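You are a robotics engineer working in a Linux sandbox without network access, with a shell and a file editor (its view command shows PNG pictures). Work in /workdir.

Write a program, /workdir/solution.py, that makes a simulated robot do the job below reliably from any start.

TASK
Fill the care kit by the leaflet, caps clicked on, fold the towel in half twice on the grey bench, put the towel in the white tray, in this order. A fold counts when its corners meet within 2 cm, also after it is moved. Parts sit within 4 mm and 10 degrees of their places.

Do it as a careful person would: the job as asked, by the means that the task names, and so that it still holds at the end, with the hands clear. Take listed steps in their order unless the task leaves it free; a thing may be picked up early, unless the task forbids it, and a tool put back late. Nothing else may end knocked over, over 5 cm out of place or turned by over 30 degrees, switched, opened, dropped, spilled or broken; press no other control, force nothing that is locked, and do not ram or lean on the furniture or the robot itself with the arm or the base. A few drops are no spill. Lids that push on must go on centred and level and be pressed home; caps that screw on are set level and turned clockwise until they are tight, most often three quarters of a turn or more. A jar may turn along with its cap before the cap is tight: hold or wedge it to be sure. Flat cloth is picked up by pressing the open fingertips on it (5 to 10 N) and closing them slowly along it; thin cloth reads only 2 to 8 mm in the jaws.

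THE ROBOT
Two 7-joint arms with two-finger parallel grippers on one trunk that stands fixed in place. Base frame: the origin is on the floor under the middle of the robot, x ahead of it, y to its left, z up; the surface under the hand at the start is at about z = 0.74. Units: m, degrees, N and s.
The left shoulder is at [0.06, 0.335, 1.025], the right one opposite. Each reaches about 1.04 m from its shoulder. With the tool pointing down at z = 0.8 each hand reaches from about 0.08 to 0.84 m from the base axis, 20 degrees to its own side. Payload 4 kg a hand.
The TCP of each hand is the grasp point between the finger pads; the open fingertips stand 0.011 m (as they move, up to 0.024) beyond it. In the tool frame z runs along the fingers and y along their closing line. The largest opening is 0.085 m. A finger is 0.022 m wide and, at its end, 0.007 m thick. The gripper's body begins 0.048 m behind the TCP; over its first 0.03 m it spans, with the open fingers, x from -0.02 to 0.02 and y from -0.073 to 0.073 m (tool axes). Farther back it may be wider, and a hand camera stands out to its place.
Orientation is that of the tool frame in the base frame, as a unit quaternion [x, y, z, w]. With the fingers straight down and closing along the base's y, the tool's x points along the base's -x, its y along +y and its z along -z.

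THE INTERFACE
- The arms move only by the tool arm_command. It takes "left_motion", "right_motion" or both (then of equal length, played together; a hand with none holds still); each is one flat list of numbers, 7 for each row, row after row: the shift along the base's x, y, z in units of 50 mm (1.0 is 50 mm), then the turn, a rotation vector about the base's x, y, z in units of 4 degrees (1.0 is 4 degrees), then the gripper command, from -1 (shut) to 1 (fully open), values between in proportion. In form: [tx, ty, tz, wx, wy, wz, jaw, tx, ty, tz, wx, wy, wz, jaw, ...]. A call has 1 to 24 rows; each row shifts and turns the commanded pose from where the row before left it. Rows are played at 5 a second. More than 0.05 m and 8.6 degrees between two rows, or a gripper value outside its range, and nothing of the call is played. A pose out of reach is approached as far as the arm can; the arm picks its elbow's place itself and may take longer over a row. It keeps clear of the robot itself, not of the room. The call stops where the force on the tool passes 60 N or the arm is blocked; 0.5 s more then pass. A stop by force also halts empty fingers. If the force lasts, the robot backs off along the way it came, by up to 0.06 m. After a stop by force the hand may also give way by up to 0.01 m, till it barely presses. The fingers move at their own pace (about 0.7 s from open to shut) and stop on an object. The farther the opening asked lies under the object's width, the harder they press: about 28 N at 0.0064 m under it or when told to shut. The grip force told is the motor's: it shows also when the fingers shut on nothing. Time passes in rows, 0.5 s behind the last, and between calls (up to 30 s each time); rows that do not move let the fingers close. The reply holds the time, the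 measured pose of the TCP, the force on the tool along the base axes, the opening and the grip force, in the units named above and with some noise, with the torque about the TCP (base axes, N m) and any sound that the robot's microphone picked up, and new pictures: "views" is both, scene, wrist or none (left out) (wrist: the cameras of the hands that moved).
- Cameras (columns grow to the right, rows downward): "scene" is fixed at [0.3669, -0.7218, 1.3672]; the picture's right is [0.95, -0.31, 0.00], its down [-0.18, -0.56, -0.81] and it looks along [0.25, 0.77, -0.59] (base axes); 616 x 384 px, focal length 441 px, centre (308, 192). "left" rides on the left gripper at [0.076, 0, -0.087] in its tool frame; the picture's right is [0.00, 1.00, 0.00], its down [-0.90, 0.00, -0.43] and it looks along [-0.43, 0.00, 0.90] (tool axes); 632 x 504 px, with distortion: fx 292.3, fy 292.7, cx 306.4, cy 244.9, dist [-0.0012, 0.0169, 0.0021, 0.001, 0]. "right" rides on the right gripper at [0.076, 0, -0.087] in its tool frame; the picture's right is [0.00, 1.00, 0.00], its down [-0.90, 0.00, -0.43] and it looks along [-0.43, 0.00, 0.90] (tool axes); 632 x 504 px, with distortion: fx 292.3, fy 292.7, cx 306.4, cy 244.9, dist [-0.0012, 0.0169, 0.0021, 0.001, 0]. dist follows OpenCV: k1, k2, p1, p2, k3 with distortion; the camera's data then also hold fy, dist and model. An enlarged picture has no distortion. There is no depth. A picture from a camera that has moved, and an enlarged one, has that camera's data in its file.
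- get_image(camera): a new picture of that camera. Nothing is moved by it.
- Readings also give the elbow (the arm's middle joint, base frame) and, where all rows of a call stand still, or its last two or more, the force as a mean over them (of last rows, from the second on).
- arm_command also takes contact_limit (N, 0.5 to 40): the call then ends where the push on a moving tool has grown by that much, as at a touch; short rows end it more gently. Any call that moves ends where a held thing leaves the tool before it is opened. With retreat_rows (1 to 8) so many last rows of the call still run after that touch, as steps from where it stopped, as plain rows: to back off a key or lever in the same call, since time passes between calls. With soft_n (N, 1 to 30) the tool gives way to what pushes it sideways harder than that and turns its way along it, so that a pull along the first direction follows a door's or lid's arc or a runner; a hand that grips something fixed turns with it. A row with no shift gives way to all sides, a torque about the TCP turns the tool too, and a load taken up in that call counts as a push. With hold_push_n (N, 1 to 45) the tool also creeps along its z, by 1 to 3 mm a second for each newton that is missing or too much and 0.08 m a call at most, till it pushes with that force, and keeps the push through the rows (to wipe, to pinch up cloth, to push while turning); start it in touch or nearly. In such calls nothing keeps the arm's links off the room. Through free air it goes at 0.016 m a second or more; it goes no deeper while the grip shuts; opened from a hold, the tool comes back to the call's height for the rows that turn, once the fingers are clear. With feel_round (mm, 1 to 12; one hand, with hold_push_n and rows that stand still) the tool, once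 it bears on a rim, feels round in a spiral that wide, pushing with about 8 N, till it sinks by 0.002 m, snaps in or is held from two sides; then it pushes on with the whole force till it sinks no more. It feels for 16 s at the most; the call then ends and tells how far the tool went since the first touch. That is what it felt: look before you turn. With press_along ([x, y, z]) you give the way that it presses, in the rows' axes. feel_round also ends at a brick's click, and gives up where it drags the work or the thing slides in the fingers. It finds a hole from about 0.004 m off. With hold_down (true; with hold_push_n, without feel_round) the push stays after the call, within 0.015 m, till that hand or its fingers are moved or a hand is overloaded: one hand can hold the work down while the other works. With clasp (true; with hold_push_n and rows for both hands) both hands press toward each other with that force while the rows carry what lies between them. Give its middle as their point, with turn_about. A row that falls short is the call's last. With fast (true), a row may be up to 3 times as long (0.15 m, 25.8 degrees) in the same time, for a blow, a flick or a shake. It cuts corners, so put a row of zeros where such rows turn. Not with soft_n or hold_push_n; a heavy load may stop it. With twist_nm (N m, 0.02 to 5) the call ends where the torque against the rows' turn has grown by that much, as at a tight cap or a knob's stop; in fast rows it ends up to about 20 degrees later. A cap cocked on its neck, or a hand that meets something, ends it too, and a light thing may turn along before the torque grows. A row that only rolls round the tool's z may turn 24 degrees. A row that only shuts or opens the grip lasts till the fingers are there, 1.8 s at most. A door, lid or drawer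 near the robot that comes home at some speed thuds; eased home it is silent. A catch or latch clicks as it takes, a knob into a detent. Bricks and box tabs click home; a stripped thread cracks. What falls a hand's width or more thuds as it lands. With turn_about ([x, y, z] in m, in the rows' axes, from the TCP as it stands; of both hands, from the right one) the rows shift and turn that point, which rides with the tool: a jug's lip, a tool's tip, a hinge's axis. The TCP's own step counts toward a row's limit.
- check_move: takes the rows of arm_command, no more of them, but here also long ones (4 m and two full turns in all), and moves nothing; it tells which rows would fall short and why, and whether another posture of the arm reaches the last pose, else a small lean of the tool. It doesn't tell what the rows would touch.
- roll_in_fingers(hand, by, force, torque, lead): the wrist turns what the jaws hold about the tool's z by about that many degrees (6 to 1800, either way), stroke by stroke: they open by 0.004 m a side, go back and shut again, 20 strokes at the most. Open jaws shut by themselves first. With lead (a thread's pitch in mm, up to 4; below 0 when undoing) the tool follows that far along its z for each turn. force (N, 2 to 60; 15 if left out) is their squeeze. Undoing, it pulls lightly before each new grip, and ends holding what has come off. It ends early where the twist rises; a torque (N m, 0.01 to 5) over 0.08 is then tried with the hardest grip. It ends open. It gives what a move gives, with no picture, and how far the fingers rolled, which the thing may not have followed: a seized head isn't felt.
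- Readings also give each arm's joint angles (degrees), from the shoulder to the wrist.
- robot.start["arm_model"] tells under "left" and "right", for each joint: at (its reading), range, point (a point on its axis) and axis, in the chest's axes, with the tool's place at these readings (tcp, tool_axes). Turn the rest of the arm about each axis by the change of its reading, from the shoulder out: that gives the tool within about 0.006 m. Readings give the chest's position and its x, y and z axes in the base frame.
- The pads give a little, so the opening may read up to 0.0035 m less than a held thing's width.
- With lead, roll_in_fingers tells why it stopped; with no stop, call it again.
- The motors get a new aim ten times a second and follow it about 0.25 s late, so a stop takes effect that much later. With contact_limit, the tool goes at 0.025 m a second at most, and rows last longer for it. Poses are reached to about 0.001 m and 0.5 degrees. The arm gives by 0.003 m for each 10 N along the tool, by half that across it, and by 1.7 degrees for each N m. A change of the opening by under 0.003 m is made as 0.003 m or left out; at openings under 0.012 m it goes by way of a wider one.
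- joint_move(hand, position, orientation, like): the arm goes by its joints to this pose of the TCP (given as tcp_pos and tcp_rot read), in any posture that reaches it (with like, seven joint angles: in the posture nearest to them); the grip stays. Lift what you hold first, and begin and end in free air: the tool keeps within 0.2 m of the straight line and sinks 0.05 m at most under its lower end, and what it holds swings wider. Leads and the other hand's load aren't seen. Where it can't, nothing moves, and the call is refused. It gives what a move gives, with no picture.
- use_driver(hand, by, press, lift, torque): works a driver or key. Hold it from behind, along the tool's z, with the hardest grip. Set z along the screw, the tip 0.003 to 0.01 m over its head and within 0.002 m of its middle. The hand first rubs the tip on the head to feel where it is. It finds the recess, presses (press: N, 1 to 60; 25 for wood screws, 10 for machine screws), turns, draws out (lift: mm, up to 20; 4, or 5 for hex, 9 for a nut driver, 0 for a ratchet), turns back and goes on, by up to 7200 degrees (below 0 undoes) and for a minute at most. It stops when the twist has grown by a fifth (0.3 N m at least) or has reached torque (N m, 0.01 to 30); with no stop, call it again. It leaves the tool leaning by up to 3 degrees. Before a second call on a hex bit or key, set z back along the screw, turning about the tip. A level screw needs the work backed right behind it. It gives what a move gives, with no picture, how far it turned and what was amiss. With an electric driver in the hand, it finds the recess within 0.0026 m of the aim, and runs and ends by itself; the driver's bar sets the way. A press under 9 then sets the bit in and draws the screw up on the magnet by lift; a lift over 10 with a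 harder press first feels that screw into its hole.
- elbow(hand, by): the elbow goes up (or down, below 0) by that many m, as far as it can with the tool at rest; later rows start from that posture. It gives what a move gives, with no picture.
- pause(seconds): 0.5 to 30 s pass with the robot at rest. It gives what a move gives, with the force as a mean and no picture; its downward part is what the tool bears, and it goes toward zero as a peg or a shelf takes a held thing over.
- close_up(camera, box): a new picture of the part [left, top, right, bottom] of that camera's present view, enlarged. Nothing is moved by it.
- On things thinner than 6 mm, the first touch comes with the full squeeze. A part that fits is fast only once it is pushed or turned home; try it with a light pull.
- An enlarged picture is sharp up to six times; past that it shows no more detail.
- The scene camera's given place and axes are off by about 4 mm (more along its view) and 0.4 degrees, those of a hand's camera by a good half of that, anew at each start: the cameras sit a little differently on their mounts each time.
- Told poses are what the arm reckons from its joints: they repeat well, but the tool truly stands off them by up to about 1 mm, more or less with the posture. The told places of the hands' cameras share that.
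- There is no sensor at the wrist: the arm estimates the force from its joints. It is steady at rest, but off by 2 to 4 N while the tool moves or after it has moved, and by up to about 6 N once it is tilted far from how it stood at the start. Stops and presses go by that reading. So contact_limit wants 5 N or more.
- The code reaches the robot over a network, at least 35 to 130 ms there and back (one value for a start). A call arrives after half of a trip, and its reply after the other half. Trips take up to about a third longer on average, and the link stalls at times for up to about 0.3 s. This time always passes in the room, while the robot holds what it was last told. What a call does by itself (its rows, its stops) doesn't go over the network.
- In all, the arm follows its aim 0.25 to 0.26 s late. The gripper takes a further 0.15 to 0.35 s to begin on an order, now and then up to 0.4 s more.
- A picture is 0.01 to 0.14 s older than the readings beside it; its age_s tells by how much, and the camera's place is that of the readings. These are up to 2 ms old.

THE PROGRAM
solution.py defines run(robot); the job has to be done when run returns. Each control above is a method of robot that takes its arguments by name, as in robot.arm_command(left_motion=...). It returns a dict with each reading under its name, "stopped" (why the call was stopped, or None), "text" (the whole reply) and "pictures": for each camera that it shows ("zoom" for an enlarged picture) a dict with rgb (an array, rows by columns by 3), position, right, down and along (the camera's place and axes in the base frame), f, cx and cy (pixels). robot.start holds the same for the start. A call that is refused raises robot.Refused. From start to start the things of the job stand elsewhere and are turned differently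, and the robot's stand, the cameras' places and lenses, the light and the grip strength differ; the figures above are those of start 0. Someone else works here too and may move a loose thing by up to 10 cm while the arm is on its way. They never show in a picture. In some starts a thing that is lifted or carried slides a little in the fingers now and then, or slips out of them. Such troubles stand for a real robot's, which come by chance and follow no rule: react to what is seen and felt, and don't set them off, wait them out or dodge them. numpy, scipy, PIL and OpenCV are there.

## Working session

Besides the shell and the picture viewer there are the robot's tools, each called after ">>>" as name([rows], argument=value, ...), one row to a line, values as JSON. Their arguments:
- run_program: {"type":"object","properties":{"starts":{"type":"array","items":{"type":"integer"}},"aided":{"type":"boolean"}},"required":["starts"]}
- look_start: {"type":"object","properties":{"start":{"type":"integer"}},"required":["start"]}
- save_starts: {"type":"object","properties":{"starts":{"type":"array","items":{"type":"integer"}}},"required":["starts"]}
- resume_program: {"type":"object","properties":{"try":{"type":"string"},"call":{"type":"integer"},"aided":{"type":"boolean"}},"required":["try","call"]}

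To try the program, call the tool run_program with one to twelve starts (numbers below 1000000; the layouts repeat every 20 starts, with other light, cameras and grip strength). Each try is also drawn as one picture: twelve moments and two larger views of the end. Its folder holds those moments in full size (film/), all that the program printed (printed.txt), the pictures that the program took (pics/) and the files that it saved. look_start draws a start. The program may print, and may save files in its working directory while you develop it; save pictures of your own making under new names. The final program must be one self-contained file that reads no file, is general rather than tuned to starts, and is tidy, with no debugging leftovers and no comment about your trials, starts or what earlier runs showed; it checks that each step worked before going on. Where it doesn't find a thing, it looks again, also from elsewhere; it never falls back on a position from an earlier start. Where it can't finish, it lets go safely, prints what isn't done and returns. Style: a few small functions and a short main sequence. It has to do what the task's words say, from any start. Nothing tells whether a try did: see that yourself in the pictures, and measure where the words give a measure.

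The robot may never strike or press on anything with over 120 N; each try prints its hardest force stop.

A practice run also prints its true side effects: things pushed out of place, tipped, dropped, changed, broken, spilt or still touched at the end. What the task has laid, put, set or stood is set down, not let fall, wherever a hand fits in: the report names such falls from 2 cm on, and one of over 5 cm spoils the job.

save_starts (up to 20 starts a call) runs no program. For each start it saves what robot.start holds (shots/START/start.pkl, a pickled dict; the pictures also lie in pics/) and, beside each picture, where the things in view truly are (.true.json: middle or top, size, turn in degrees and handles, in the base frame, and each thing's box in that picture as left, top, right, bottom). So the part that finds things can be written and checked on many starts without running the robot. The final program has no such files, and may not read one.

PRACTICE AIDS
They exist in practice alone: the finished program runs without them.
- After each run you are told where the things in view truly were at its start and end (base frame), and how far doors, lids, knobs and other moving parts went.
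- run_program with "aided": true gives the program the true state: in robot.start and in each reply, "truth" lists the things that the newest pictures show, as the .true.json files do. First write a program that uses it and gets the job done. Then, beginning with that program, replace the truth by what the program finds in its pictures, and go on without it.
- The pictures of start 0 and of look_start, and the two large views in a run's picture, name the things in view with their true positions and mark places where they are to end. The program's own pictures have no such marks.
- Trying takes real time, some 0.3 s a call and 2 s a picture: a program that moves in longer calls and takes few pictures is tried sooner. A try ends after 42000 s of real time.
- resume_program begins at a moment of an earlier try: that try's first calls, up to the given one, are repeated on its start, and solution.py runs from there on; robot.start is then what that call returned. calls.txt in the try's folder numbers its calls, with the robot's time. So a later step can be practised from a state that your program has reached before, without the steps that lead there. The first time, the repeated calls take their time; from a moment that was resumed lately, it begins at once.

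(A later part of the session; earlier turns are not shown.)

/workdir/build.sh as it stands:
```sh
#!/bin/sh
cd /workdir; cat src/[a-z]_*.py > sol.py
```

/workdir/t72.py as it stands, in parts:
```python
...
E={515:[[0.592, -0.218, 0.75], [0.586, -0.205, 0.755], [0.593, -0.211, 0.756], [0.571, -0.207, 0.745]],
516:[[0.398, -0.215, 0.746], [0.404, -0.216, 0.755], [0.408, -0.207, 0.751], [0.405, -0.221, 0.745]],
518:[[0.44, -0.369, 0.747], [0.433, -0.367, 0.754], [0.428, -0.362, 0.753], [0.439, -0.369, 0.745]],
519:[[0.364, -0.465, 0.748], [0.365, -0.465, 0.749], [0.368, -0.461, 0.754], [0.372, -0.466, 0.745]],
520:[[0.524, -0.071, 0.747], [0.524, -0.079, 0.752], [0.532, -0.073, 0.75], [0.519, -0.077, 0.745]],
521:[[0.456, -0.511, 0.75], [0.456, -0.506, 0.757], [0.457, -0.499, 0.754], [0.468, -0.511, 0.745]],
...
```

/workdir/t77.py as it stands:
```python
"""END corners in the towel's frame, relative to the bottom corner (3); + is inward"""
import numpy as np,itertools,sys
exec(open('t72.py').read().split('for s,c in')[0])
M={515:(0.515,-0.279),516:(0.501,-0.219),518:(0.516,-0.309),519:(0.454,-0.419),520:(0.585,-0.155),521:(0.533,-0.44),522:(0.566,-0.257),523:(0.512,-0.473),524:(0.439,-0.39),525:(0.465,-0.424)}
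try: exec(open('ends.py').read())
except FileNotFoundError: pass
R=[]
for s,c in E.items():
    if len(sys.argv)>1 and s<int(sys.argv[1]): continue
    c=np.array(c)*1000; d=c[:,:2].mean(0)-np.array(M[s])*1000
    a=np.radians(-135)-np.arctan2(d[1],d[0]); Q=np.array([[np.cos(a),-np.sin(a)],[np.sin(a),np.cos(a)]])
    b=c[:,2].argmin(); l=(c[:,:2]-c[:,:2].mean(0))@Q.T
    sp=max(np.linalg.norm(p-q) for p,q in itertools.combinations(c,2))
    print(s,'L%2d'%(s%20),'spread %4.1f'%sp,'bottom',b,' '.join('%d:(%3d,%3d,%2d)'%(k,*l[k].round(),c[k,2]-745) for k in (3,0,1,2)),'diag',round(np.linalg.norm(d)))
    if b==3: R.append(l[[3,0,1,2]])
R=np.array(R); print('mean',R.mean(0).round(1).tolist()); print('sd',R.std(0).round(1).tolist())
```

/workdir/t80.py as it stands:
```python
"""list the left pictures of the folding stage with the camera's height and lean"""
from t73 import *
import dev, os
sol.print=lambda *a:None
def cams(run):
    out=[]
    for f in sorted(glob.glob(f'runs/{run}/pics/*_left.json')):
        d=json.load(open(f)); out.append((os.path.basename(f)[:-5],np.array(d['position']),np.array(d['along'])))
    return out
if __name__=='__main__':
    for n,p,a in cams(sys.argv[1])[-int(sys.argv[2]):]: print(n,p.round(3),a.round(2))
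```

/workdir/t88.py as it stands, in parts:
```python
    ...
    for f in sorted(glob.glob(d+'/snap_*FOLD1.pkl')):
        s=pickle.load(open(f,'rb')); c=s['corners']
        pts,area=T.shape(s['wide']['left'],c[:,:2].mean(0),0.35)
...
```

```bash
cd /workdir; sed -i "s/        s=pickle.load(open(f,'rb')); c=s\['corners'\]/        s=pickle.load(open(f,'rb')); c=s['corners']\n        if 'left' not in s['wide']: continue/" t88.py; python3 t88.py 077 078 080 082 083 084 085
```

```text
[  5   3   5  22  13   1  83 403]
[  5   5   5   9   4   1  83 413]
[  5   5   0  11  16   1  85 421]
[  6   4   6  12  19   1  80 376]
[  6   6   2  11   8   1  77 334]
[  6   6   2   5   9   1  84 437]
[  6   4   6  13  11   1  80 374]
[  7   7   3  15   5   1  82 397]
[  8   7   8  16   3   1  77 341]
[ 12  12   6  16  18   1  82 389]
not neat [] 70
runs/080_start371 END not neat [126. 179.]
```

```bash
cd /workdir; python3 make_final.py; cp final.py final_088.py; cp final.py solution.py; diff final_087.py final_088.py; python3 -c "import solution"
```

```text
never used: []
2002 lines; longest 163
1227a1228
>     widest, least = (110, 0.1) if area > 0.075 else (100, 0.3)
1230c1231
<         if area > 0.052 and 66 < right.angle < 100 and right.quality > (0.1 if area > 0.075 else 0.3) \
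---
>         if area > 0.052 and 66 < right.angle < widest and right.quality > least \
1311c1312
<     return (np.abs(sides - [TOWEL_SIDE / 2, length] - 0.008) < 0.022).all() and area > 0.82 * sides.prod()
---
>     return (np.abs(sides - [TOWEL_SIDE / 2, length] - 0.008) < 0.019).all() and area > 0.82 * sides.prod()
1360c1361
<     """A near corner of the towel on a hand's side."""
---
>     """A near corner of the towel on a hand's side, and how much of it is turned under."""
1363c1364
<         self.hand, self.place, self.angle = hand, place, angle
---
>         self.hand, self.place, self.angle, self.missing = hand, place, angle, 0.0
1411c1412
<     """Both hands on the corners of an edge, which they hold from the sides by its faces."""
---
>     """Both hands on the corners of an edge, which they hold from the sides by its faces. Of the left one, so much is turned under."""
1414c1415
<     def __init__(self, span):
---
>     def __init__(self, span, missing):
1415a1417
>         self.creep = (CREEP[0] - np.clip(missing - 0.004, 0.0, 0.005), CREEP[1])
1528c1530,1532
<         return Corner(corner.hand, place, wrap(bearing(tip.inward) + SIDE[corner.hand] * 45))
---
>         seen = Corner(corner.hand, place, wrap(bearing(tip.inward) + SIDE[corner.hand] * 45))
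>         seen.missing = outermost(points, seen, 0.05)[1]
>         return seen
1809c1813,1814
<             next(place for place in self.pulls(self.find(left, 0.1), grip) if self.take_left(place, grip))
---
>             left = self.find(left, 0.1)
>             next(place for place in self.pulls(left, grip) if self.take_left(place, grip))
1815c1820
<         hold = Faces(np.linalg.norm(ends[0] - ends[1]))
---
>         hold = Faces(np.linalg.norm(ends[0] - ends[1]), left.missing)
1843c1848
<             left, right = [near[h] + turn / 180 * creep * X for h, creep in zip(HANDS, CREEP)]
---
>             left, right = [near[h] + turn / 180 * creep * X for h, creep in zip(HANDS, hold.creep)]
1867a1873,1874
>         if max(outermost(points, Corner(h, place, angle), 0.04)[1] for h, place in zip(HANDS, corners)) > 0.0125:
>             raise Spoilt("the first fold's corners do not meet")
1959c1966
<         if not neat(points, area, TOWEL_SIDE / 2) or np.abs(to_frame(tray, points) - POCKET).max() > 0.112:
---
>         if not neat(points, area, TOWEL_SIDE / 2) or np.abs(to_frame(tray, points) - POCKET).max() > 0.124:
```

>>> run_program(starts=[538,539,540,541,542,543,544,545,546,547,548,549], aided=false)

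```text
start 538: the program ran to its end; ended at 840 s after 350 calls; force stops 0; side effects: none; picture: runs/088_start538/film.png
truly, at the start (base frame, m): white tray middle [0.531, -0.253, 0.751], turned -8.0 degrees; lens mist bottle middle [0.591, -0.258, 0.781], turned -8.0 degrees; black dust blower middle [0.478, -0.243, 0.79], turned -8.0 degrees; anti-fog dropper middle [0.463, -0.301, 0.774], turned -8.0 degrees; seal grease pot middle [0.523, -0.31, 0.761], turned -8.0 degrees; purple lens brush middle [0.582, -0.319, 0.773], turned -8.0 degrees; yellow swab tube middle [0.539, -0.25, 0.775], turned -8.0 degrees; blue mist cap middle [0.449, -0.356, 0.756], turned -8.0 degrees; green dropper cap middle [0.582, -0.376, 0.754], turned -8.0 degrees; orange grease lid middle [0.495, -0.363, 0.749], turned -8.0 degrees; purple brush cap middle [0.542, -0.37, 0.757], turned -8.0 degrees; towel middle [0.437, 0.196, 0.77], its own corners [[0.532, 0.142, 0.745], [0.509, 0.238, 0.741], [0.358, 0.21, 0.742], [0.391, 0.128, 0.741]], 29% lying open; grey bench top [0.648, -0.186, 0.74], turned 90.0 degrees; white tray top [0.523, -0.307, 0.744], turned -8.0 degrees; care kit leaflet middle [0.773, -0.064, 0.873], turned -88.0 degrees; teal t-shirt middle [0.658, -0.706, 0.772], its own corners (two of the hem, then the upper outer ends) [[0.643, -0.62, 0.742], [0.661, -0.697, 0.741], [0.559, -0.754, 0.741], [0.732, -0.649, 0.741]], the middle of its top edge [0.63, -0.796, 0.742], 21% lying open
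truly, at the end (base frame, m): white tray middle [0.527, -0.259, 0.751], turned -9.0 degrees; lens mist bottle middle [0.483, -0.127, 0.783], turned -9.0 degrees; black dust blower middle [0.548, -0.136, 0.792], turned -9.0 degrees; anti-fog dropper middle [0.609, -0.148, 0.776], turned -8.0 degrees; seal grease pot middle [0.474, -0.178, 0.763], turned -11.0 degrees; purple lens brush middle [0.538, -0.191, 0.775], turned -8.0 degrees; yellow swab tube middle [0.601, -0.199, 0.777], turned -9.0 degrees; blue mist cap middle [0.483, -0.127, 0.812], turned -9.0 degrees; green dropper cap middle [0.609, -0.148, 0.8], turned -10.0 degrees; orange grease lid middle [0.474, -0.178, 0.78], turned -8.0 degrees; purple brush cap middle [0.538, -0.191, 0.795], turned -8.0 degrees; towel middle [0.506, -0.317, 0.749], its own corners [[0.428, -0.382, 0.746], [0.428, -0.377, 0.745], [0.425, -0.376, 0.751], [0.422, -0.372, 0.75]], 27% lying open; grey bench top [0.648, -0.186, 0.74], turned 90.0 degrees; white tray top [0.518, -0.313, 0.744], turned -9.0 degrees; care kit leaflet middle [0.773, -0.064, 0.873], turned -88.0 degrees
Beginning anew: the towel's corner did not come along

start 539: the program ran to its end; ended at 650 s after 269 calls; force stops 0; side effects: none; picture: runs/088_start539/film.png
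truly, at the start (base frame, m): white tray middle [0.488, -0.366, 0.751], turned -21.0 degrees; lens mist bottle middle [0.545, -0.384, 0.781], turned -21.0 degrees; black dust blower middle [0.438, -0.345, 0.79], turned -21.0 degrees; anti-fog dropper middle [0.411, -0.399, 0.774], turned -21.0 degrees; seal grease pot middle [0.467, -0.42, 0.761], turned -21.0 degrees; purple lens brush middle [0.523, -0.442, 0.773], turned -21.0 degrees; yellow swab tube middle [0.496, -0.365, 0.775], turned -21.0 degrees; blue mist cap middle [0.386, -0.449, 0.756], turned -21.0 degrees; green dropper cap middle [0.511, -0.497, 0.754], turned -21.0 degrees; orange grease lid middle [0.43, -0.466, 0.749], turned -21.0 degrees; purple brush cap middle [0.473, -0.482, 0.757], turned -21.0 degrees; towel middle [0.466, 0.15, 0.767], its own corners [[0.542, 0.08, 0.746], [0.562, 0.176, 0.741], [0.393, 0.19, 0.741], [0.406, 0.098, 0.741]], 29% lying open; grey bench top [0.648, -0.286, 0.74], turned 90.0 degrees; white tray top [0.468, -0.417, 0.744], turned -21.0 degrees; teal t-shirt middle [0.657, -0.806, 0.772], its own corners (two of the hem, then the upper outer ends) [[0.643, -0.721, 0.742], [0.661, -0.798, 0.741], [0.559, -0.854, 0.741], [0.731, -0.749, 0.741]], the middle of its top edge [0.629, -0.896, 0.742], 21% lying open
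truly, at the end (base frame, m): white tray middle [0.488, -0.366, 0.751], turned -21.0 degrees; lens mist bottle middle [0.473, -0.228, 0.783], turned 2.0 degrees; black dust blower middle [0.533, -0.251, 0.792], turned -21.0 degrees; anti-fog dropper middle [0.591, -0.273, 0.776], turned -20.0 degrees; seal grease pot middle [0.453, -0.277, 0.763], turned -19.0 degrees; purple lens brush middle [0.513, -0.303, 0.775], turned -19.0 degrees; yellow swab tube middle [0.572, -0.324, 0.777], turned -21.0 degrees; blue mist cap middle [0.473, -0.228, 0.812], turned -21.0 degrees; green dropper cap middle [0.591, -0.273, 0.8], turned -20.0 degrees; orange grease lid middle [0.453, -0.277, 0.78], turned -21.0 degrees; purple brush cap middle [0.513, -0.303, 0.795], turned -22.0 degrees; towel middle [0.46, -0.418, 0.749], its own corners [[0.366, -0.457, 0.749], [0.366, -0.458, 0.751], [0.369, -0.453, 0.753], [0.371, -0.457, 0.745]], 27% lying open; grey bench top [0.648, -0.286, 0.74], turned 90.0 degrees; white tray top [0.468, -0.417, 0.744], turned -21.0 degrees; care kit leaflet middle [0.77, -0.181, 0.873], turned -95.0 degrees

start 540: the program ran to its end; ended at 779 s after 351 calls; force stops 0; side effects: none; picture: runs/088_start540/film.png
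truly, at the start (base frame, m): white tray middle [0.571, -0.221, 0.751], turned 165.0 degrees; lens mist bottle middle [0.512, -0.21, 0.781], turned 165.0 degrees; black dust blower middle [0.622, -0.237, 0.79], turned 165.0 degrees; anti-fog dropper middle [0.643, -0.18, 0.774], turned 165.0 degrees; seal grease pot middle [0.585, -0.165, 0.761], turned 165.0 degrees; purple lens brush middle [0.527, -0.15, 0.773], turned 165.0 degrees; yellow swab tube middle [0.563, -0.223, 0.775], turned 165.0 degrees; blue mist cap middle [0.664, -0.128, 0.756], turned 165.0 degrees; green dropper cap middle [0.534, -0.094, 0.754], turned 165.0 degrees; orange grease lid middle [0.618, -0.116, 0.749], turned 165.0 degrees; purple brush cap middle [0.573, -0.104, 0.757], turned 165.0 degrees; towel middle [0.605, 0.154, 0.766], its own corners [[0.695, 0.095, 0.742], [0.683, 0.203, 0.741], [0.529, 0.182, 0.741], [0.552, 0.093, 0.741]], 29% lying open; grey bench top [0.748, -0.236, 0.74], turned 90.0 degrees; white tray top [0.585, -0.168, 0.744], turned 165.0 degrees
truly, at the end (base frame, m): white tray middle [0.571, -0.221, 0.751], turned 165.0 degrees; lens mist bottle middle [0.601, -0.356, 0.783], turned 166.0 degrees; black dust blower middle [0.54, -0.34, 0.792], turned 165.0 degrees; anti-fog dropper middle [0.477, -0.324, 0.776], turned 164.0 degrees; seal grease pot middle [0.616, -0.306, 0.763], turned 165.0 degrees; purple lens brush middle [0.554, -0.287, 0.775], turned 165.0 degrees; yellow swab tube middle [0.491, -0.273, 0.777], turned 165.0 degrees; blue mist cap middle [0.601, -0.356, 0.812], turned 166.0 degrees; green dropper cap middle [0.477, -0.324, 0.8], turned 165.0 degrees; orange grease lid middle [0.616, -0.306, 0.78], turned 164.0 degrees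; purple brush cap middle [0.554, -0.287, 0.795], turned 164.0 degrees; towel middle [0.593, -0.156, 0.753], its own corners [[0.524, -0.077, 0.746], [0.536, -0.082, 0.75], [0.534, -0.074, 0.745], [0.534, -0.082, 0.747]], 26% lying open; grey bench top [0.748, -0.236, 0.74], turned 90.0 degrees; white tray top [0.585, -0.168, 0.744], turned 165.0 degrees; care kit leaflet middle [0.873, -0.117, 0.873], turned -89.0 degrees
Beginning anew: the left hand did not get the towel's edge

start 541: the program ran to its end; ended at 633 s after 276 calls; force stops 0; side effects: none; picture: runs/088_start541/film.png
truly, at the start (base frame, m): white tray middle [0.536, -0.372, 0.751], turned 1.0 degrees; lens mist bottle middle [0.596, -0.367, 0.781], turned 1.0 degrees; black dust blower middle [0.482, -0.37, 0.79], turned 1.0 degrees; anti-fog dropper middle [0.477, -0.43, 0.774], turned 1.0 degrees; seal grease pot middle [0.537, -0.43, 0.761], turned 1.0 degrees; purple lens brush middle [0.597, -0.429, 0.773], turned 1.0 degrees; yellow swab tube middle [0.543, -0.368, 0.775], turned 1.0 degrees; blue mist cap middle [0.471, -0.486, 0.756], turned 1.0 degrees; green dropper cap middle [0.605, -0.485, 0.754], turned 1.0 degrees; orange grease lid middle [0.518, -0.486, 0.749], turned 1.0 degrees; purple brush cap middle [0.565, -0.486, 0.757], turned 1.0 degrees; towel middle [0.494, 0.056, 0.768], its own corners [[0.596, 0.022, 0.742], [0.56, 0.118, 0.741], [0.413, 0.06, 0.742], [0.461, -0.016, 0.741]], 29% lying open; grey bench top [0.648, -0.286, 0.74], turned 90.0 degrees; white tray top [0.537, -0.427, 0.744], turned 1.0 degrees; teal t-shirt middle [0.658, -0.806, 0.772], its own corners (two of the hem, then the upper outer ends) [[0.643, -0.72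, 0.742], [0.661, -0.797, 0.741], [0.559, -0.854, 0.741], [0.732, -0.749, 0.741]], the middle of its top edge [0.63, -0.896, 0.742], 21% lying open; care kit leaflet middle [0.772, -0.202, 0.873], turned -91.0 degrees
truly, at the end (base frame, m): white tray middle [0.536, -0.372, 0.751], turned 0.0 degrees; lens mist bottle middle [0.471, -0.248, 0.783], turned 1.0 degrees; black dust blower middle [0.536, -0.248, 0.792], turned 0.0 degrees; anti-fog dropper middle [0.6, -0.247, 0.776], turned 0.0 degrees; seal grease pot middle [0.471, -0.303, 0.763], turned 0.0 degrees; purple lens brush middle [0.536, -0.303, 0.775], turned 6.0 degrees; yellow swab tube middle [0.599, -0.301, 0.777], turned 1.0 degrees; blue mist cap middle [0.471, -0.248, 0.812], turned 1.0 degrees; green dropper cap middle [0.6, -0.247, 0.8], turned 4.0 degrees; orange grease lid middle [0.471, -0.303, 0.78], turned 4.0 degrees; purple brush cap middle [0.536, -0.303, 0.795], turned -1.0 degrees; towel middle [0.53, -0.425, 0.75], its own corners [[0.457, -0.496, 0.748], [0.453, -0.496, 0.751], [0.47, -0.505, 0.749], [0.459, -0.486, 0.745]], 26% lying open; grey bench top [0.648, -0.286, 0.74], turned 90.0 degrees; white tray top [0.537, -0.427, 0.744], turned 0.0 degrees; care kit leaflet middle [0.772, -0.202, 0.873], turned -91.0 degrees

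start 542: the program ran to its end; ended at 966 s after 451 calls; force stops 0; side effects: none; picture: runs/088_start542/film.png
truly, at the start (base frame, m): white tray middle [0.555, -0.325, 0.751], turned 172.0 degrees; lens mist bottle middle [0.495, -0.321, 0.781], turned 172.0 degrees; black dust blower middle [0.608, -0.335, 0.79], turned 172.0 degrees; anti-fog dropper middle [0.622, -0.276, 0.774], turned 172.0 degrees; seal grease pot middle [0.563, -0.268, 0.761], turned 172.0 degrees; purple lens brush middle [0.503, -0.26, 0.773], turned 172.0 degrees; yellow swab tube middle [0.547, -0.328, 0.775], turned 172.0 degrees; blue mist cap middle [0.635, -0.221, 0.756], turned 172.0 degrees; green dropper cap middle [0.503, -0.203, 0.754], turned 172.0 degrees; orange grease lid middle [0.589, -0.215, 0.749], turned 172.0 degrees; purple brush cap middle [0.542, -0.209, 0.757], turned 172.0 degrees; towel middle [0.534, 0.06, 0.769], its own corners [[0.62, -0.006, 0.744], [0.615, 0.103, 0.741], [0.46, 0.092, 0.742], [0.479, 0.002, 0.741]], 28% lying open; grey bench top [0.698, -0.336, 0.74], turned 90.0 degrees; white tray top [0.562, -0.271, 0.744], turned 172.0 degrees; care kit leaflet middle [0.823, -0.236, 0.873], turned -90.0 degrees
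truly, at the end (base frame, m): white tray middle [0.555, -0.326, 0.751], turned 172.0 degrees; lens mist bottle middle [0.601, -0.456, 0.783], turned 172.0 degrees; black dust blower middle [0.539, -0.448, 0.792], turned 172.0 degrees; anti-fog dropper middle [0.475, -0.44, 0.776], turned 171.0 degrees; seal grease pot middle [0.608, -0.404, 0.763], turned 171.0 degrees; purple lens brush middle [0.547, -0.394, 0.775], turned 174.0 degrees; yellow swab tube middle [0.482, -0.387, 0.777], turned 172.0 degrees; blue mist cap middle [0.601, -0.456, 0.812], turned 172.0 degrees; green dropper cap middle [0.475, -0.44, 0.8], turned 172.0 degrees; orange grease lid middle [0.608, -0.404, 0.78], turned 173.0 degrees; purple brush cap middle [0.547, -0.394, 0.795], turned 173.0 degrees; towel middle [0.56, -0.259, 0.75], its own corners [[0.496, -0.181, 0.749], [0.496, -0.183, 0.752], [0.499, -0.179, 0.753], [0.498, -0.182, 0.745]], 26% lying open; grey bench top [0.698, -0.336, 0.74], turned 90.0 degrees; white tray top [0.562, -0.271, 0.744], turned 172.0 degrees; care kit leaflet middle [0.823, -0.236, 0.873], turned -90.0 degrees
Beginning anew: the right hand did not get the corner
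Beginning anew: the right hand did not get the corner
Beginning anew: the right hand did not get the corner

start 543: the program ran to its end; ended at 1144 s after 495 calls; force stops 0; side effects: none; picture: runs/088_start543/film.png
truly, at the start (base frame, m): white tray middle [0.532, -0.418, 0.751], turned -14.0 degrees; lens mist bottle middle [0.591, -0.428, 0.781], turned -14.0 degrees; black dust blower middle [0.48, -0.403, 0.79], turned -14.0 degrees; anti-fog dropper middle [0.46, -0.46, 0.774], turned -14.0 degrees; seal grease pot middle [0.518, -0.474, 0.761], turned -14.0 degrees; purple lens brush middle [0.577, -0.489, 0.773], turned -14.0 degrees; yellow swab tube middle [0.54, -0.416, 0.775], turned -14.0 degrees; blue mist cap middle [0.441, -0.513, 0.756], turned -14.0 degrees; green dropper cap middle [0.571, -0.545, 0.754], turned -14.0 degrees; orange grease lid middle [0.487, -0.524, 0.749], turned -14.0 degrees; purple brush cap middle [0.532, -0.535, 0.757], turned -14.0 degrees; towel middle [0.608, 0.062, 0.767], its own corners [[0.701, 0.018, 0.741], [0.673, 0.116, 0.741], [0.528, 0.081, 0.741], [0.565, -0.004, 0.741]], 29% lying open; white tray top [0.519, -0.471, 0.744], turned -14.0 degrees
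truly, at the end (base frame, m): white tray middle [0.532, -0.418, 0.751], turned -14.0 degrees; lens mist bottle middle [0.498, -0.282, 0.783], turned -17.0 degrees; black dust blower middle [0.562, -0.297, 0.792], turned -12.0 degrees; anti-fog dropper middle [0.624, -0.313, 0.776], turned -15.0 degrees; seal grease pot middle [0.486, -0.334, 0.763], turned -14.0 degrees; purple lens brush middle [0.549, -0.352, 0.775], turned -6.0 degrees; yellow swab tube middle [0.61, -0.365, 0.777], turned -14.0 degrees; blue mist cap middle [0.498, -0.282, 0.812], turned -14.0 degrees; green dropper cap middle [0.624, -0.313, 0.8], turned -7.0 degrees; orange grease lid middle [0.486, -0.334, 0.78], turned -14.0 degrees; purple brush cap middle [0.549, -0.352, 0.795], turned -13.0 degrees; towel middle [0.512, -0.465, 0.749], its own corners [[0.429, -0.518, 0.745], [0.427, -0.509, 0.745], [0.431, -0.526, 0.751], [0.421, -0.515, 0.749]], 27% lying open; grey bench top [0.748, -0.336, 0.74], turned 90.0 degrees; white tray top [0.519, -0.471, 0.744], turned -14.0 degrees
Beginning anew: the towel's corner did not come along

start 544: the program ran to its end; ended at 640 s after 277 calls; force stops 0; side effects: none; picture: runs/088_start544/film.png
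truly, at the start (base frame, m): white tray middle [0.471, -0.333, 0.751], turned -21.0 degrees; lens mist bottle middle [0.529, -0.351, 0.781], turned -21.0 degrees; black dust blower middle [0.421, -0.312, 0.79], turned -21.0 degrees; anti-fog dropper middle [0.394, -0.365, 0.774], turned -21.0 degrees; seal grease pot middle [0.45, -0.387, 0.761], turned -21.0 degrees; purple lens brush middle [0.506, -0.409, 0.773], turned -21.0 degrees; yellow swab tube middle [0.479, -0.332, 0.775], turned -21.0 degrees; blue mist cap middle [0.369, -0.415, 0.756], turned -21.0 degrees; green dropper cap middle [0.494, -0.464, 0.754], turned -21.0 degrees; orange grease lid middle [0.412, -0.432, 0.749], turned -21.0 degrees; purple brush cap middle [0.456, -0.449, 0.757], turned -21.0 degrees; towel middle [0.496, 0.055, 0.766], its own corners [[0.594, 0.018, 0.742], [0.575, 0.106, 0.741], [0.416, 0.062, 0.742], [0.464, -0.017, 0.741]], 29% lying open; grey bench top [0.698, -0.286, 0.74], turned 90.0 degrees; white tray top [0.451, -0.384, 0.744], turned -21.0 degrees; care kit leaflet middle [0.824, -0.148, 0.873], turned -85.0 degrees
truly, at the end (base frame, m): white tray middle [0.471, -0.333, 0.751], turned -21.0 degrees; lens mist bottle middle [0.457, -0.194, 0.783], turned -22.0 degrees; black dust blower middle [0.517, -0.218, 0.792], turned -20.0 degrees; anti-fog dropper middle [0.576, -0.241, 0.776], turned -21.0 degrees; seal grease pot middle [0.437, -0.244, 0.763], turned -25.0 degrees; purple lens brush middle [0.497, -0.269, 0.775], turned -15.0 degrees; yellow swab tube middle [0.556, -0.29, 0.777], turned -21.0 degrees; blue mist cap middle [0.457, -0.194, 0.812], turned -21.0 degrees; green dropper cap middle [0.576, -0.241, 0.8], turned -22.0 degrees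; orange grease lid middle [0.437, -0.244, 0.78], turned -22.0 degrees; purple brush cap middle [0.497, -0.269, 0.795], turned -15.0 degrees; towel middle [0.439, -0.385, 0.749], its own corners [[0.347, -0.421, 0.747], [0.343, -0.426, 0.75], [0.35, -0.421, 0.751], [0.351, -0.426, 0.745]], 27% lying open; grey bench top [0.698, -0.286, 0.74], turned 90.0 degrees; white tray top [0.452, -0.384, 0.744], turned -21.0 degrees

start 545: the program ran to its end; ended at 601 s after 266 calls; force stops 0; side effects: none; picture: runs/088_start545/film.png
truly, at the start (base frame, m): white tray middle [0.418, -0.404, 0.751], turned 83.0 degrees; lens mist bottle middle [0.421, -0.344, 0.781], turned 83.0 degrees; black dust blower middle [0.41, -0.458, 0.79], turned 83.0 degrees; anti-fog dropper middle [0.469, -0.471, 0.774], turned 83.0 degrees; seal grease pot middle [0.476, -0.411, 0.761], turned 83.0 degrees; purple lens brush middle [0.483, -0.352, 0.773], turned 83.0 degrees; yellow swab tube middle [0.415, -0.397, 0.775], turned 83.0 degrees; blue mist cap middle [0.524, -0.483, 0.756], turned 83.0 degrees; green dropper cap middle [0.54, -0.35, 0.754], turned 83.0 degrees; orange grease lid middle [0.529, -0.437, 0.749], turned 83.0 degrees; purple brush cap middle [0.535, -0.39, 0.757], turned 83.0 degrees; towel middle [0.478, 0.033, 0.767], its own corners [[0.577, -0.004, 0.742], [0.542, 0.095, 0.741], [0.397, 0.036, 0.742], [0.442, -0.038, 0.741]], 28% lying open; grey bench top [0.598, -0.336, 0.74], turned 90.0 degrees; white tray top [0.473, -0.411, 0.744], turned 83.0 degrees; teal t-shirt middle [0.608, -0.856, 0.772], its own corners (two of the hem, then the upper outer ends) [[0.593, -0.77, 0.742], [0.612, -0.847, 0.741], [0.509, -0.904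, 0.741], [0.682, -0.799, 0.741]], the middle of its top edge [0.58, -0.946, 0.742], 21% lying open; care kit leaflet middle [0.724, -0.221, 0.873], turned -96.0 degrees
truly, at the end (base frame, m): white tray middle [0.419, -0.404, 0.751], turned 83.0 degrees; lens mist bottle middle [0.288, -0.454, 0.783], turned 84.0 degrees; black dust blower middle [0.296, -0.391, 0.792], turned 84.0 degrees; anti-fog dropper middle [0.304, -0.328, 0.776], turned 84.0 degrees; seal grease pot middle [0.341, -0.461, 0.763], turned 85.0 degrees; purple lens brush middle [0.352, -0.397, 0.775], turned 84.0 degrees; yellow swab tube middle [0.357, -0.333, 0.777], turned 83.0 degrees; blue mist cap middle [0.288, -0.454, 0.812], turned 83.0 degrees; green dropper cap middle [0.304, -0.328, 0.8], turned 83.0 degrees; orange grease lid middle [0.341, -0.461, 0.78], turned 84.0 degrees; purple brush cap middle [0.352, -0.397, 0.795], turned 83.0 degrees; towel middle [0.463, -0.412, 0.752], its own corners [[0.387, -0.475, 0.751], [0.381, -0.474, 0.753], [0.387, -0.475, 0.755], [0.386, -0.468, 0.745]], 26% lying open; white tray top [0.473, -0.411, 0.744], turned 83.0 degrees; care kit leaflet middle [0.724, -0.221, 0.873], turned -96.0 degrees

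start 546: the program ran to its end; ended at 629 s after 266 calls; force stops 0; side effects: none; picture: runs/088_start546/film.png
truly, at the start (base frame, m): white tray middle [0.565, -0.218, 0.751], turned -14.0 degrees; lens mist bottle middle [0.624, -0.229, 0.781], turned -14.0 degrees; black dust blower middle [0.513, -0.203, 0.79], turned -14.0 degrees; anti-fog dropper middle [0.493, -0.259, 0.774], turned -14.0 degrees; seal grease pot middle [0.551, -0.274, 0.761], turned -14.0 degrees; purple lens brush middle [0.609, -0.289, 0.773], turned -14.0 degrees; yellow swab tube middle [0.573, -0.216, 0.775], turned -14.0 degrees; blue mist cap middle [0.473, -0.312, 0.756], turned -14.0 degrees; green dropper cap middle [0.603, -0.345, 0.754], turned -14.0 degrees; orange grease lid middle [0.519, -0.324, 0.749], turned -14.0 degrees; purple brush cap middle [0.564, -0.335, 0.757], turned -14.0 degrees; towel middle [0.511, 0.222, 0.769], its own corners [[0.609, 0.171, 0.744], [0.582, 0.27, 0.741], [0.433, 0.236, 0.742], [0.469, 0.169, 0.741]], 29% lying open; grey bench top [0.748, -0.186, 0.74], turned 90.0 degrees; white tray top [0.552, -0.271, 0.744], turned -14.0 degrees; care kit leaflet middle [0.868, -0.064, 0.873], turned -91.0 degrees
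truly, at the end (base frame, m): white tray middle [0.565, -0.218, 0.751], turned -14.0 degrees; lens mist bottle middle [0.534, -0.083, 0.783], turned 17.0 degrees; black dust blower middle [0.596, -0.098, 0.792], turned -14.0 degrees; anti-fog dropper middle [0.657, -0.114, 0.776], turned -15.0 degrees; seal grease pot middle [0.519, -0.134, 0.763], turned -16.0 degrees; purple lens brush middle [0.583, -0.151, 0.775], turned -18.0 degrees; yellow swab tube middle [0.644, -0.166, 0.777], turned -14.0 degrees; blue mist cap middle [0.534, -0.083, 0.812], turned -14.0 degrees; green dropper cap middle [0.657, -0.114, 0.8], turned -13.0 degrees; orange grease lid middle [0.519, -0.134, 0.78], turned -14.0 degrees; purple brush cap middle [0.583, -0.151, 0.795], turned -14.0 degrees; towel middle [0.546, -0.274, 0.75], its own corners [[0.46, -0.323, 0.746], [0.459, -0.322, 0.754], [0.462, -0.325, 0.754], [0.459, -0.321, 0.745]], 27% lying open; grey bench top [0.748, -0.186, 0.74], turned 90.0 degrees; white tray top [0.552, -0.271, 0.744], turned -14.0 degrees; care kit leaflet middle [0.868, -0.064, 0.873], turned -91.0 degrees

start 547: the program ran to its end; ended at 622 s after 274 calls; force stops 0; side effects: none; picture: runs/088_start547/film.png
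truly, at the start (base frame, m): white tray middle [0.628, -0.425, 0.751], turned 75.0 degrees; lens mist bottle middle [0.639, -0.366, 0.781], turned 75.0 degrees; black dust blower middle [0.612, -0.477, 0.79], turned 75.0 degrees; anti-fog dropper middle [0.669, -0.498, 0.774], turned 75.0 degrees; seal grease pot middle [0.684, -0.44, 0.761], turned 75.0 degrees; purple lens brush middle [0.699, -0.382, 0.773], turned 75.0 degrees; yellow swab tube middle [0.626, -0.417, 0.775], turned 75.0 degrees; blue mist cap middle [0.722, -0.518, 0.756], turned 75.0 degrees; green dropper cap middle [0.755, -0.388, 0.754], turned 75.0 degrees; orange grease lid middle [0.734, -0.472, 0.749], turned 75.0 degrees; purple brush cap middle [0.745, -0.427, 0.757], turned 75.0 degrees; towel middle [0.546, 0.017, 0.77], its own corners [[0.637, -0.042, 0.745], [0.622, 0.064, 0.741], [0.468, 0.039, 0.742], [0.494, -0.046, 0.741]], 28% lying open; grey bench top [0.798, -0.386, 0.74], turned 90.0 degrees; white tray top [0.681, -0.439, 0.744], turned 75.0 degrees
truly, at the end (base frame, m): white tray middle [0.628, -0.425, 0.751], turned 75.0 degrees; lens mist bottle middle [0.492, -0.456, 0.783], turned 75.0 degrees; black dust blower middle [0.508, -0.393, 0.792], turned 76.0 degrees; seal grease pot middle [0.545, -0.47, 0.763], turned 76.0 degrees; purple lens brush middle [0.563, -0.409, 0.775], turned 80.0 degrees; yellow swab tube middle [0.577, -0.346, 0.777], turned 76.0 degrees; blue mist cap middle [0.492, -0.456, 0.812], turned 76.0 degrees; green dropper cap middle [0.525, -0.331, 0.8], turned 68.0 degrees; orange grease lid middle [0.545, -0.47, 0.78], turned 74.0 degrees; purple brush cap middle [0.563, -0.409, 0.795], turned 73.0 degrees; towel middle [0.7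, -0.451, 0.754], its own corners [[0.772, -0.384, 0.749], [0.773, -0.385, 0.754], [0.775, -0.392, 0.752], [0.769, -0.385, 0.745]], 25% lying open; grey bench top [0.798, -0.386, 0.74], turned 90.0 degrees; white tray top [0.682, -0.439, 0.744], turned 75.0 degrees; care kit leaflet middle [0.918, -0.25, 0.873], turned -90.0 degrees

start 548: the program ran to its end; ended at 626 s after 268 calls; force stops 0; side effects: none; picture: runs/088_start548/film.png
truly, at the start (base frame, m): white tray middle [0.346, -0.428, 0.751], turned -10.0 degrees; lens mist bottle middle [0.406, -0.434, 0.781], turned -10.0 degrees; black dust blower middle [0.293, -0.417, 0.79], turned -10.0 degrees; anti-fog dropper middle [0.277, -0.475, 0.774], turned -10.0 degrees; seal grease pot middle [0.336, -0.485, 0.761], turned -10.0 degrees; purple lens brush middle [0.395, -0.495, 0.773], turned -10.0 degrees; yellow swab tube middle [0.353, -0.425, 0.775], turned -10.0 degrees; blue mist cap middle [0.261, -0.529, 0.756], turned -10.0 degrees; green dropper cap middle [0.393, -0.552, 0.754], turned -10.0 degrees; orange grease lid middle [0.308, -0.537, 0.749], turned -10.0 degrees; purple brush cap middle [0.354, -0.545, 0.757], turned -10.0 degrees; towel middle [0.402, 0.022, 0.769], its own corners [[0.505, -0.005, 0.744], [0.477, 0.084, 0.741], [0.321, 0.021, 0.742], [0.375, -0.054, 0.741]], 29% lying open; grey bench top [0.598, -0.336, 0.74], turned 90.0 degrees; white tray top [0.336, -0.482, 0.744], turned -10.0 degrees; care kit leaflet middle [0.722, -0.206, 0.873], turned -85.0 degrees
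truly, at the end (base frame, m): white tray middle [0.346, -0.428, 0.751], turned -10.0 degrees; lens mist bottle middle [0.303, -0.295, 0.783], turned -10.0 degrees; black dust blower middle [0.368, -0.306, 0.792], turned -10.0 degrees; anti-fog dropper middle [0.429, -0.317, 0.776], turned -12.0 degrees; seal grease pot middle [0.294, -0.347, 0.763], turned -11.0 degrees; purple lens brush middle [0.359, -0.36, 0.775], turned -10.0 degrees; yellow swab tube middle [0.42, -0.369, 0.777], turned -10.0 degrees; blue mist cap middle [0.303, -0.295, 0.812], turned -10.0 degrees; green dropper cap middle [0.429, -0.317, 0.8], turned -16.0 degrees; orange grease lid middle [0.294, -0.347, 0.78], turned -16.0 degrees; purple brush cap middle [0.359, -0.36, 0.795], turned -10.0 degrees; towel middle [0.331, -0.487, 0.751], its own corners [[0.246, -0.539, 0.746], [0.246, -0.543, 0.749], [0.242, -0.537, 0.751], [0.253, -0.537, 0.745]], 27% lying open; grey bench top [0.598, -0.336, 0.74], turned 90.0 degrees; white tray top [0.336, -0.482, 0.744], turned -10.0 degrees

start 549: the program ran to its end; ended at 651 s after 284 calls; force stops 0; side effects: none; picture: runs/088_start549/film.png
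truly, at the start (base frame, m): white tray middle [0.533, -0.183, 0.751], turned -176.0 degrees; lens mist bottle middle [0.473, -0.191, 0.781], turned -176.0 degrees; black dust blower middle [0.587, -0.181, 0.79], turned -176.0 degrees; anti-fog dropper middle [0.589, -0.121, 0.774], turned -176.0 degrees; seal grease pot middle [0.529, -0.125, 0.761], turned -176.0 degrees; purple lens brush middle [0.47, -0.129, 0.773], turned -176.0 degrees; yellow swab tube middle [0.526, -0.187, 0.775], turned -176.0 degrees; blue mist cap middle [0.592, -0.065, 0.756], turned -176.0 degrees; green dropper cap middle [0.458, -0.073, 0.754], turned -176.0 degrees; orange grease lid middle [0.545, -0.068, 0.749], turned -176.0 degrees; purple brush cap middle [0.498, -0.071, 0.757], turned -176.0 degrees; towel middle [0.571, 0.153, 0.77], its own corners [[0.656, 0.087, 0.745], [0.645, 0.192, 0.741], [0.492, 0.176, 0.742], [0.519, 0.091, 0.741]], 28% lying open; grey bench top [0.748, -0.236, 0.74], turned 90.0 degrees; white tray top [0.53, -0.128, 0.744], turned -176.0 degrees; care kit leaflet middle [0.868, -0.1, 0.873], turned -90.0 degrees
truly, at the end (base frame, m): white tray middle [0.533, -0.183, 0.751], turned -176.0 degrees; lens mist bottle middle [0.605, -0.302, 0.783], turned -177.0 degrees; black dust blower middle [0.542, -0.306, 0.792], turned -176.0 degrees; anti-fog dropper middle [0.477, -0.31, 0.776], turned -177.0 degrees; seal grease pot middle [0.601, -0.248, 0.763], turned -176.0 degrees; purple lens brush middle [0.538, -0.25, 0.775], turned -175.0 degrees; yellow swab tube middle [0.474, -0.257, 0.777], turned -176.0 degrees; blue mist cap middle [0.605, -0.302, 0.812], turned -175.0 degrees; green dropper cap middle [0.477, -0.31, 0.8], turned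 -176.0 degrees; orange grease lid middle [0.601, -0.248, 0.78], turned -176.0 degrees; purple brush cap middle [0.538, -0.25, 0.795], turned -176.0 degrees; towel middle [0.529, -0.113, 0.751], its own corners [[0.451, -0.045, 0.749], [0.444, -0.06, 0.756], [0.451, -0.052, 0.753], [0.451, -0.056, 0.745]], 27% lying open; grey bench top [0.748, -0.236, 0.74], turned 90.0 degrees; white tray top [0.53, -0.128, 0.744], turned -176.0 degrees; care kit leaflet middle [0.868, -0.1, 0.873], turned -90.0 degrees
```

```bash
cd /workdir; cat >> ends.py <<'EOF'
E.update({538:[[0.428, -0.382, 0.746], [0.428, -0.377, 0.745], [0.425, -0.376, 0.751], [0.422, -0.372, 0.75]],
539:[[0.366, -0.457, 0.749], [0.366, -0.458, 0.751], [0.369, -0.453, 0.753], [0.371, -0.457, 0.745]],
540:[[0.524, -0.077, 0.746], [0.536, -0.082, 0.75], [0.534, -0.074, 0.745], [0.534, -0.082, 0.747]],
541:[[0.457, -0.496, 0.748], [0.453, -0.496, 0.751], [0.47, -0.505, 0.749], [0.459, -0.486, 0.745]],
542:[[0.496, -0.181, 0.749], [0.496, -0.183, 0.752], [0.499, -0.179, 0.753], [0.498, -0.182, 0.745]],
543:[[0.429, -0.518, 0.745], [0.427, -0.509, 0.745], [0.431, -0.526, 0.751], [0.421, -0.515, 0.749]],
544:[[0.347, -0.421, 0.747], [0.343, -0.426, 0.75], [0.35, -0.421, 0.751], [0.351, -0.426, 0.745]],
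545:[[0.387, -0.475, 0.751], [0.381, -0.474, 0.753], [0.387, -0.475, 0.755], [0.386, -0.468, 0.745]],
546:[[0.46, -0.323, 0.746], [0.459, -0.322, 0.754], [0.462, -0.325, 0.754], [0.459, -0.321, 0.745]],
547:[[0.772, -0.384, 0.749], [0.773, -0.385, 0.754], [0.775, -0.392, 0.752], [0.769, -0.385, 0.745]],
548:[[0.246, -0.539, 0.746], [0.246, -0.543, 0.749], [0.242, -0.537, 0.751], [0.253, -0.537, 0.745]],
549:[[0.451, -0.045, 0.749], [0.444, -0.06, 0.756], [0.451, -0.052, 0.753], [0.451, -0.056, 0.745]]})
M.update({538:(0.506,-0.317),539:(0.46,-0.418),540:(0.593,-0.156),541:(0.53,-0.425),542:(0.56,-0.259),543:(0.512,-0.465),544:(0.439,-0.385),545:(0.463,-0.412),546:(0.546,-0.274),547:(0.7,-0.451),548:(0.331,-0.487),549:(0.529,-0.113)})
EOF
python3 t77.py 538; cmp solution.py final_088.py; ls runs/088_start546/film
```

```text
538 L18 spread 12.3 bottom 1 3:( -4,  4, 5) 0:(  3, -5, 1) 1:(  2,  0, 0) 2:( -1,  1, 6) diag 100
539 L19 spread  9.2 bottom 3 3:(  3,  0, 0) 0:( -2, -1, 4) 1:( -1, -2, 6) 2:(  0,  3, 8) diag 100
540 L 0 spread 13.6 bottom 2 3:(  3,  2, 2) 0:( -1, -8, 1) 1:(  3,  4, 5) 2:( -5,  1, 0) diag 98
541 L 1 spread 22.3 bottom 3 3:( -1, 10, 0) 0:( -3,  0, 3) 1:( -7,  0, 6) 2:( 10, -9, 4) diag 100
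542 L 2 spread  8.6 bottom 3 3:(  1,  1, 0) 0:(  0, -1, 4) 1:(  2, -1, 7) 2:( -2,  2, 8) diag 100
543 L 3 spread 18.5 bottom 0 3:( -6,  1, 4) 0:(  2, -1, 0) 1:( -2,  8, 0) 2:(  6, -8, 6) diag 100
544 L 4 spread  9.4 bottom 3 3:(  4, -1, 0) 0:( -2,  2, 2) 1:( -3, -4, 5) 2:(  1,  3, 6) diag 99
545 L 5 spread 12.2 bottom 3 3:(  0,  5, 0) 0:(  2, -2, 6) 1:( -4, -2, 8) 2:(  2, -2,10) diag 99
546 L 6 spread 10.3 bottom 3 3:( -1,  1, 0) 0:(  0,  0, 1) 1:( -1,  0, 9) 2:(  3, -2, 9) diag 99
547 L 7 spread 11.6 bottom 3 3:(  3, -1, 0) 0:(  0, -2, 4) 1:( -1, -2, 9) 2:( -3,  5, 7) diag 97
548 L 8 spread 12.5 bottom 3 3:(  6,  3, 0) 0:( -1,  0, 1) 1:(  0, -4, 4) 2:( -5,  1, 6) diag 99
549 L 9 spread 18.0 bottom 3 3:(  3,  1, 0) 0:( -8,  3, 4) 1:(  6, -6,11) 2:( -1,  2, 8) diag 100
mean [[2.0, 2.2], [-1.4, -0.3], [-1.0, -2.3], [0.4, 0.4]]
sd [[2.2, 3.3], [2.7, 1.7], [3.4, 2.0], [4.2, 4.0]]
00_0s.png
01_40s.png
02_66s.png
03_89s.png
04_116s.png
05_146s.png
06_196s.png
07_256s.png
08_325s.png
09_409s.png
10_509s.png
11_629s.png
```

```bash
cd /workdir; sed -n 1,60p src/b_kit.py; cat start0/pics/000_scene.true.json 2>/dev/null | head -c 1500; ls start0/pics shots | head -30
```

```text
# ---------------------------------------------------------------- the kit

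FLOOR_Z = BENCH_Z + 0.004
RIM_Z = BENCH_Z + 0.022
TRAY_HALF = np.array([0.100, 0.155])
FOAM_EDGE = 0.0422
INSIDE = TRAY_HALF - 0.0025
HOLE_Z = FLOOR_Z + 0.002
POCKET = np.array([0.0, (FOAM_EDGE - INSIDE[1]) / 2])
CLEAR_Z = FLOOR_Z + 0.108
HOVER_Z = CLEAR_Z + 0.025
JAW_PLAY = 0.014
QUARTER_TURN = (28.0, -62.0)
HUES = {"red": 2, "orange": 28, "yellow": 50, "green": 124, "blue": -141, "purple": -87}


class Part:
    """A round part. Its shape is a list of rings (height, radius, colour up to the next ring), in mm.
    It goes into the foam hole at hole, in the tray's frame, or onto the part named by onto.
    Standing, it is gripped down to the height grip; fallen, by the point of its axis that is middle from its foot."""

    def __init__(self, name, shape, grip, hole=None, onto=None, seat=0.0):
        self.name, self.onto = name, onto
        self.rings = np.array([ring[:2] for ring in shape]) / 1000
        self.colours = [ring[2] for ring in shape]
        self.mark = next(colour for colour in self.colours if colour in HUES)
        self.height = self.rings[-1, 0]
        self.grip, self.seat = grip / 1000, seat / 1000
        self.width, self.middle = 2 * self.radius(self.grip), max(0.4 * self.height, 0.0135)
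        self.hole = None if hole is None else np.array(hole) / 1000

    def radius(self, above):
        """The largest radius from a height upward."""
        z, r = self.rings.T
        return max(np.interp(above, z, r), r[z >= above].max(initial=0.0)) if above < self.height else 0.0

    def middle_height(self, axis):
        """How high its middle is with its top down, to the side or up."""
        return np.interp(axis[2], [-1, 0, 1], [self.height - self.middle, self.width / 2, self.middle])


def cap_shape(radius, height, colour):
    return [(0, radius, colour), (height - 1.3, radius, colour), (height, radius - 1.3, colour)]


PARTS = [
    Part("mist bottle", [(0, 15, "white"), (20, 15, "blue"), (46, 15, "white"), (50, 15, "white"), (55, 9.3, "white"),
                         (63, 9, "white"), (64, 6, "white"), (74, 5.6, "white")], 27, hole=(-64, 124.2)),
    Part("blower", [(0, 17.5, "black"), (20, 17.5, "black"), (30, 20.7, "black"), (40, 21, "black"), (50, 18.5, "black"),
                    (58, 12.5, "black"), (63, 6, "red"), (92, 2, "red")], 30, hole=(0, 123.7)),
    Part("dropper", [(0, 11.5, "white"), (20, 11.5, "green"), (38, 11.5, "white"), (40, 11.5, "white"), (44, 6.5, "white"),
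                     (50, 6.3, "white"), (53, 3.2, "white"), (60, 1.7, "white")], 22, hole=(64, 123.8)),
    Part("swab tube", [(0, 13, "yellow"), (24, 13, "yellow"), (52, 13, "white"), (62, 13, "white")], 32, hole=(64, 70.3)),
    Part("brush", [(0, 10, "purple"), (34, 10, "purple"), (36, 7.7, "white"), (42.5, 7.5, "white"), (43, 5.7, "black"),
                   (51, 6.4, "black"), (58, 4.2, "black")], 21, hole=(0, 68.3)),
    Part("grease pot", [(0, 16, "white"), (16, 16, "orange"), (25, 16, "white"), (27, 16, "white"), (28, 13.5, "white"),
                        (34, 13.3, "white")], 19, hole=(-64, 70.4)),
    Part("purple cap", cap_shape(10, 26, "purple"), 8, onto="brush", seat=36),
shots:
0
1
10
11
12
13
14
15
16
17
18
19
2
3
4
5
6
7
8
9

start0/pics:
000_left.json
000_left.png
000_right.json
000_right.png
000_scene.json
000_scene.png
```

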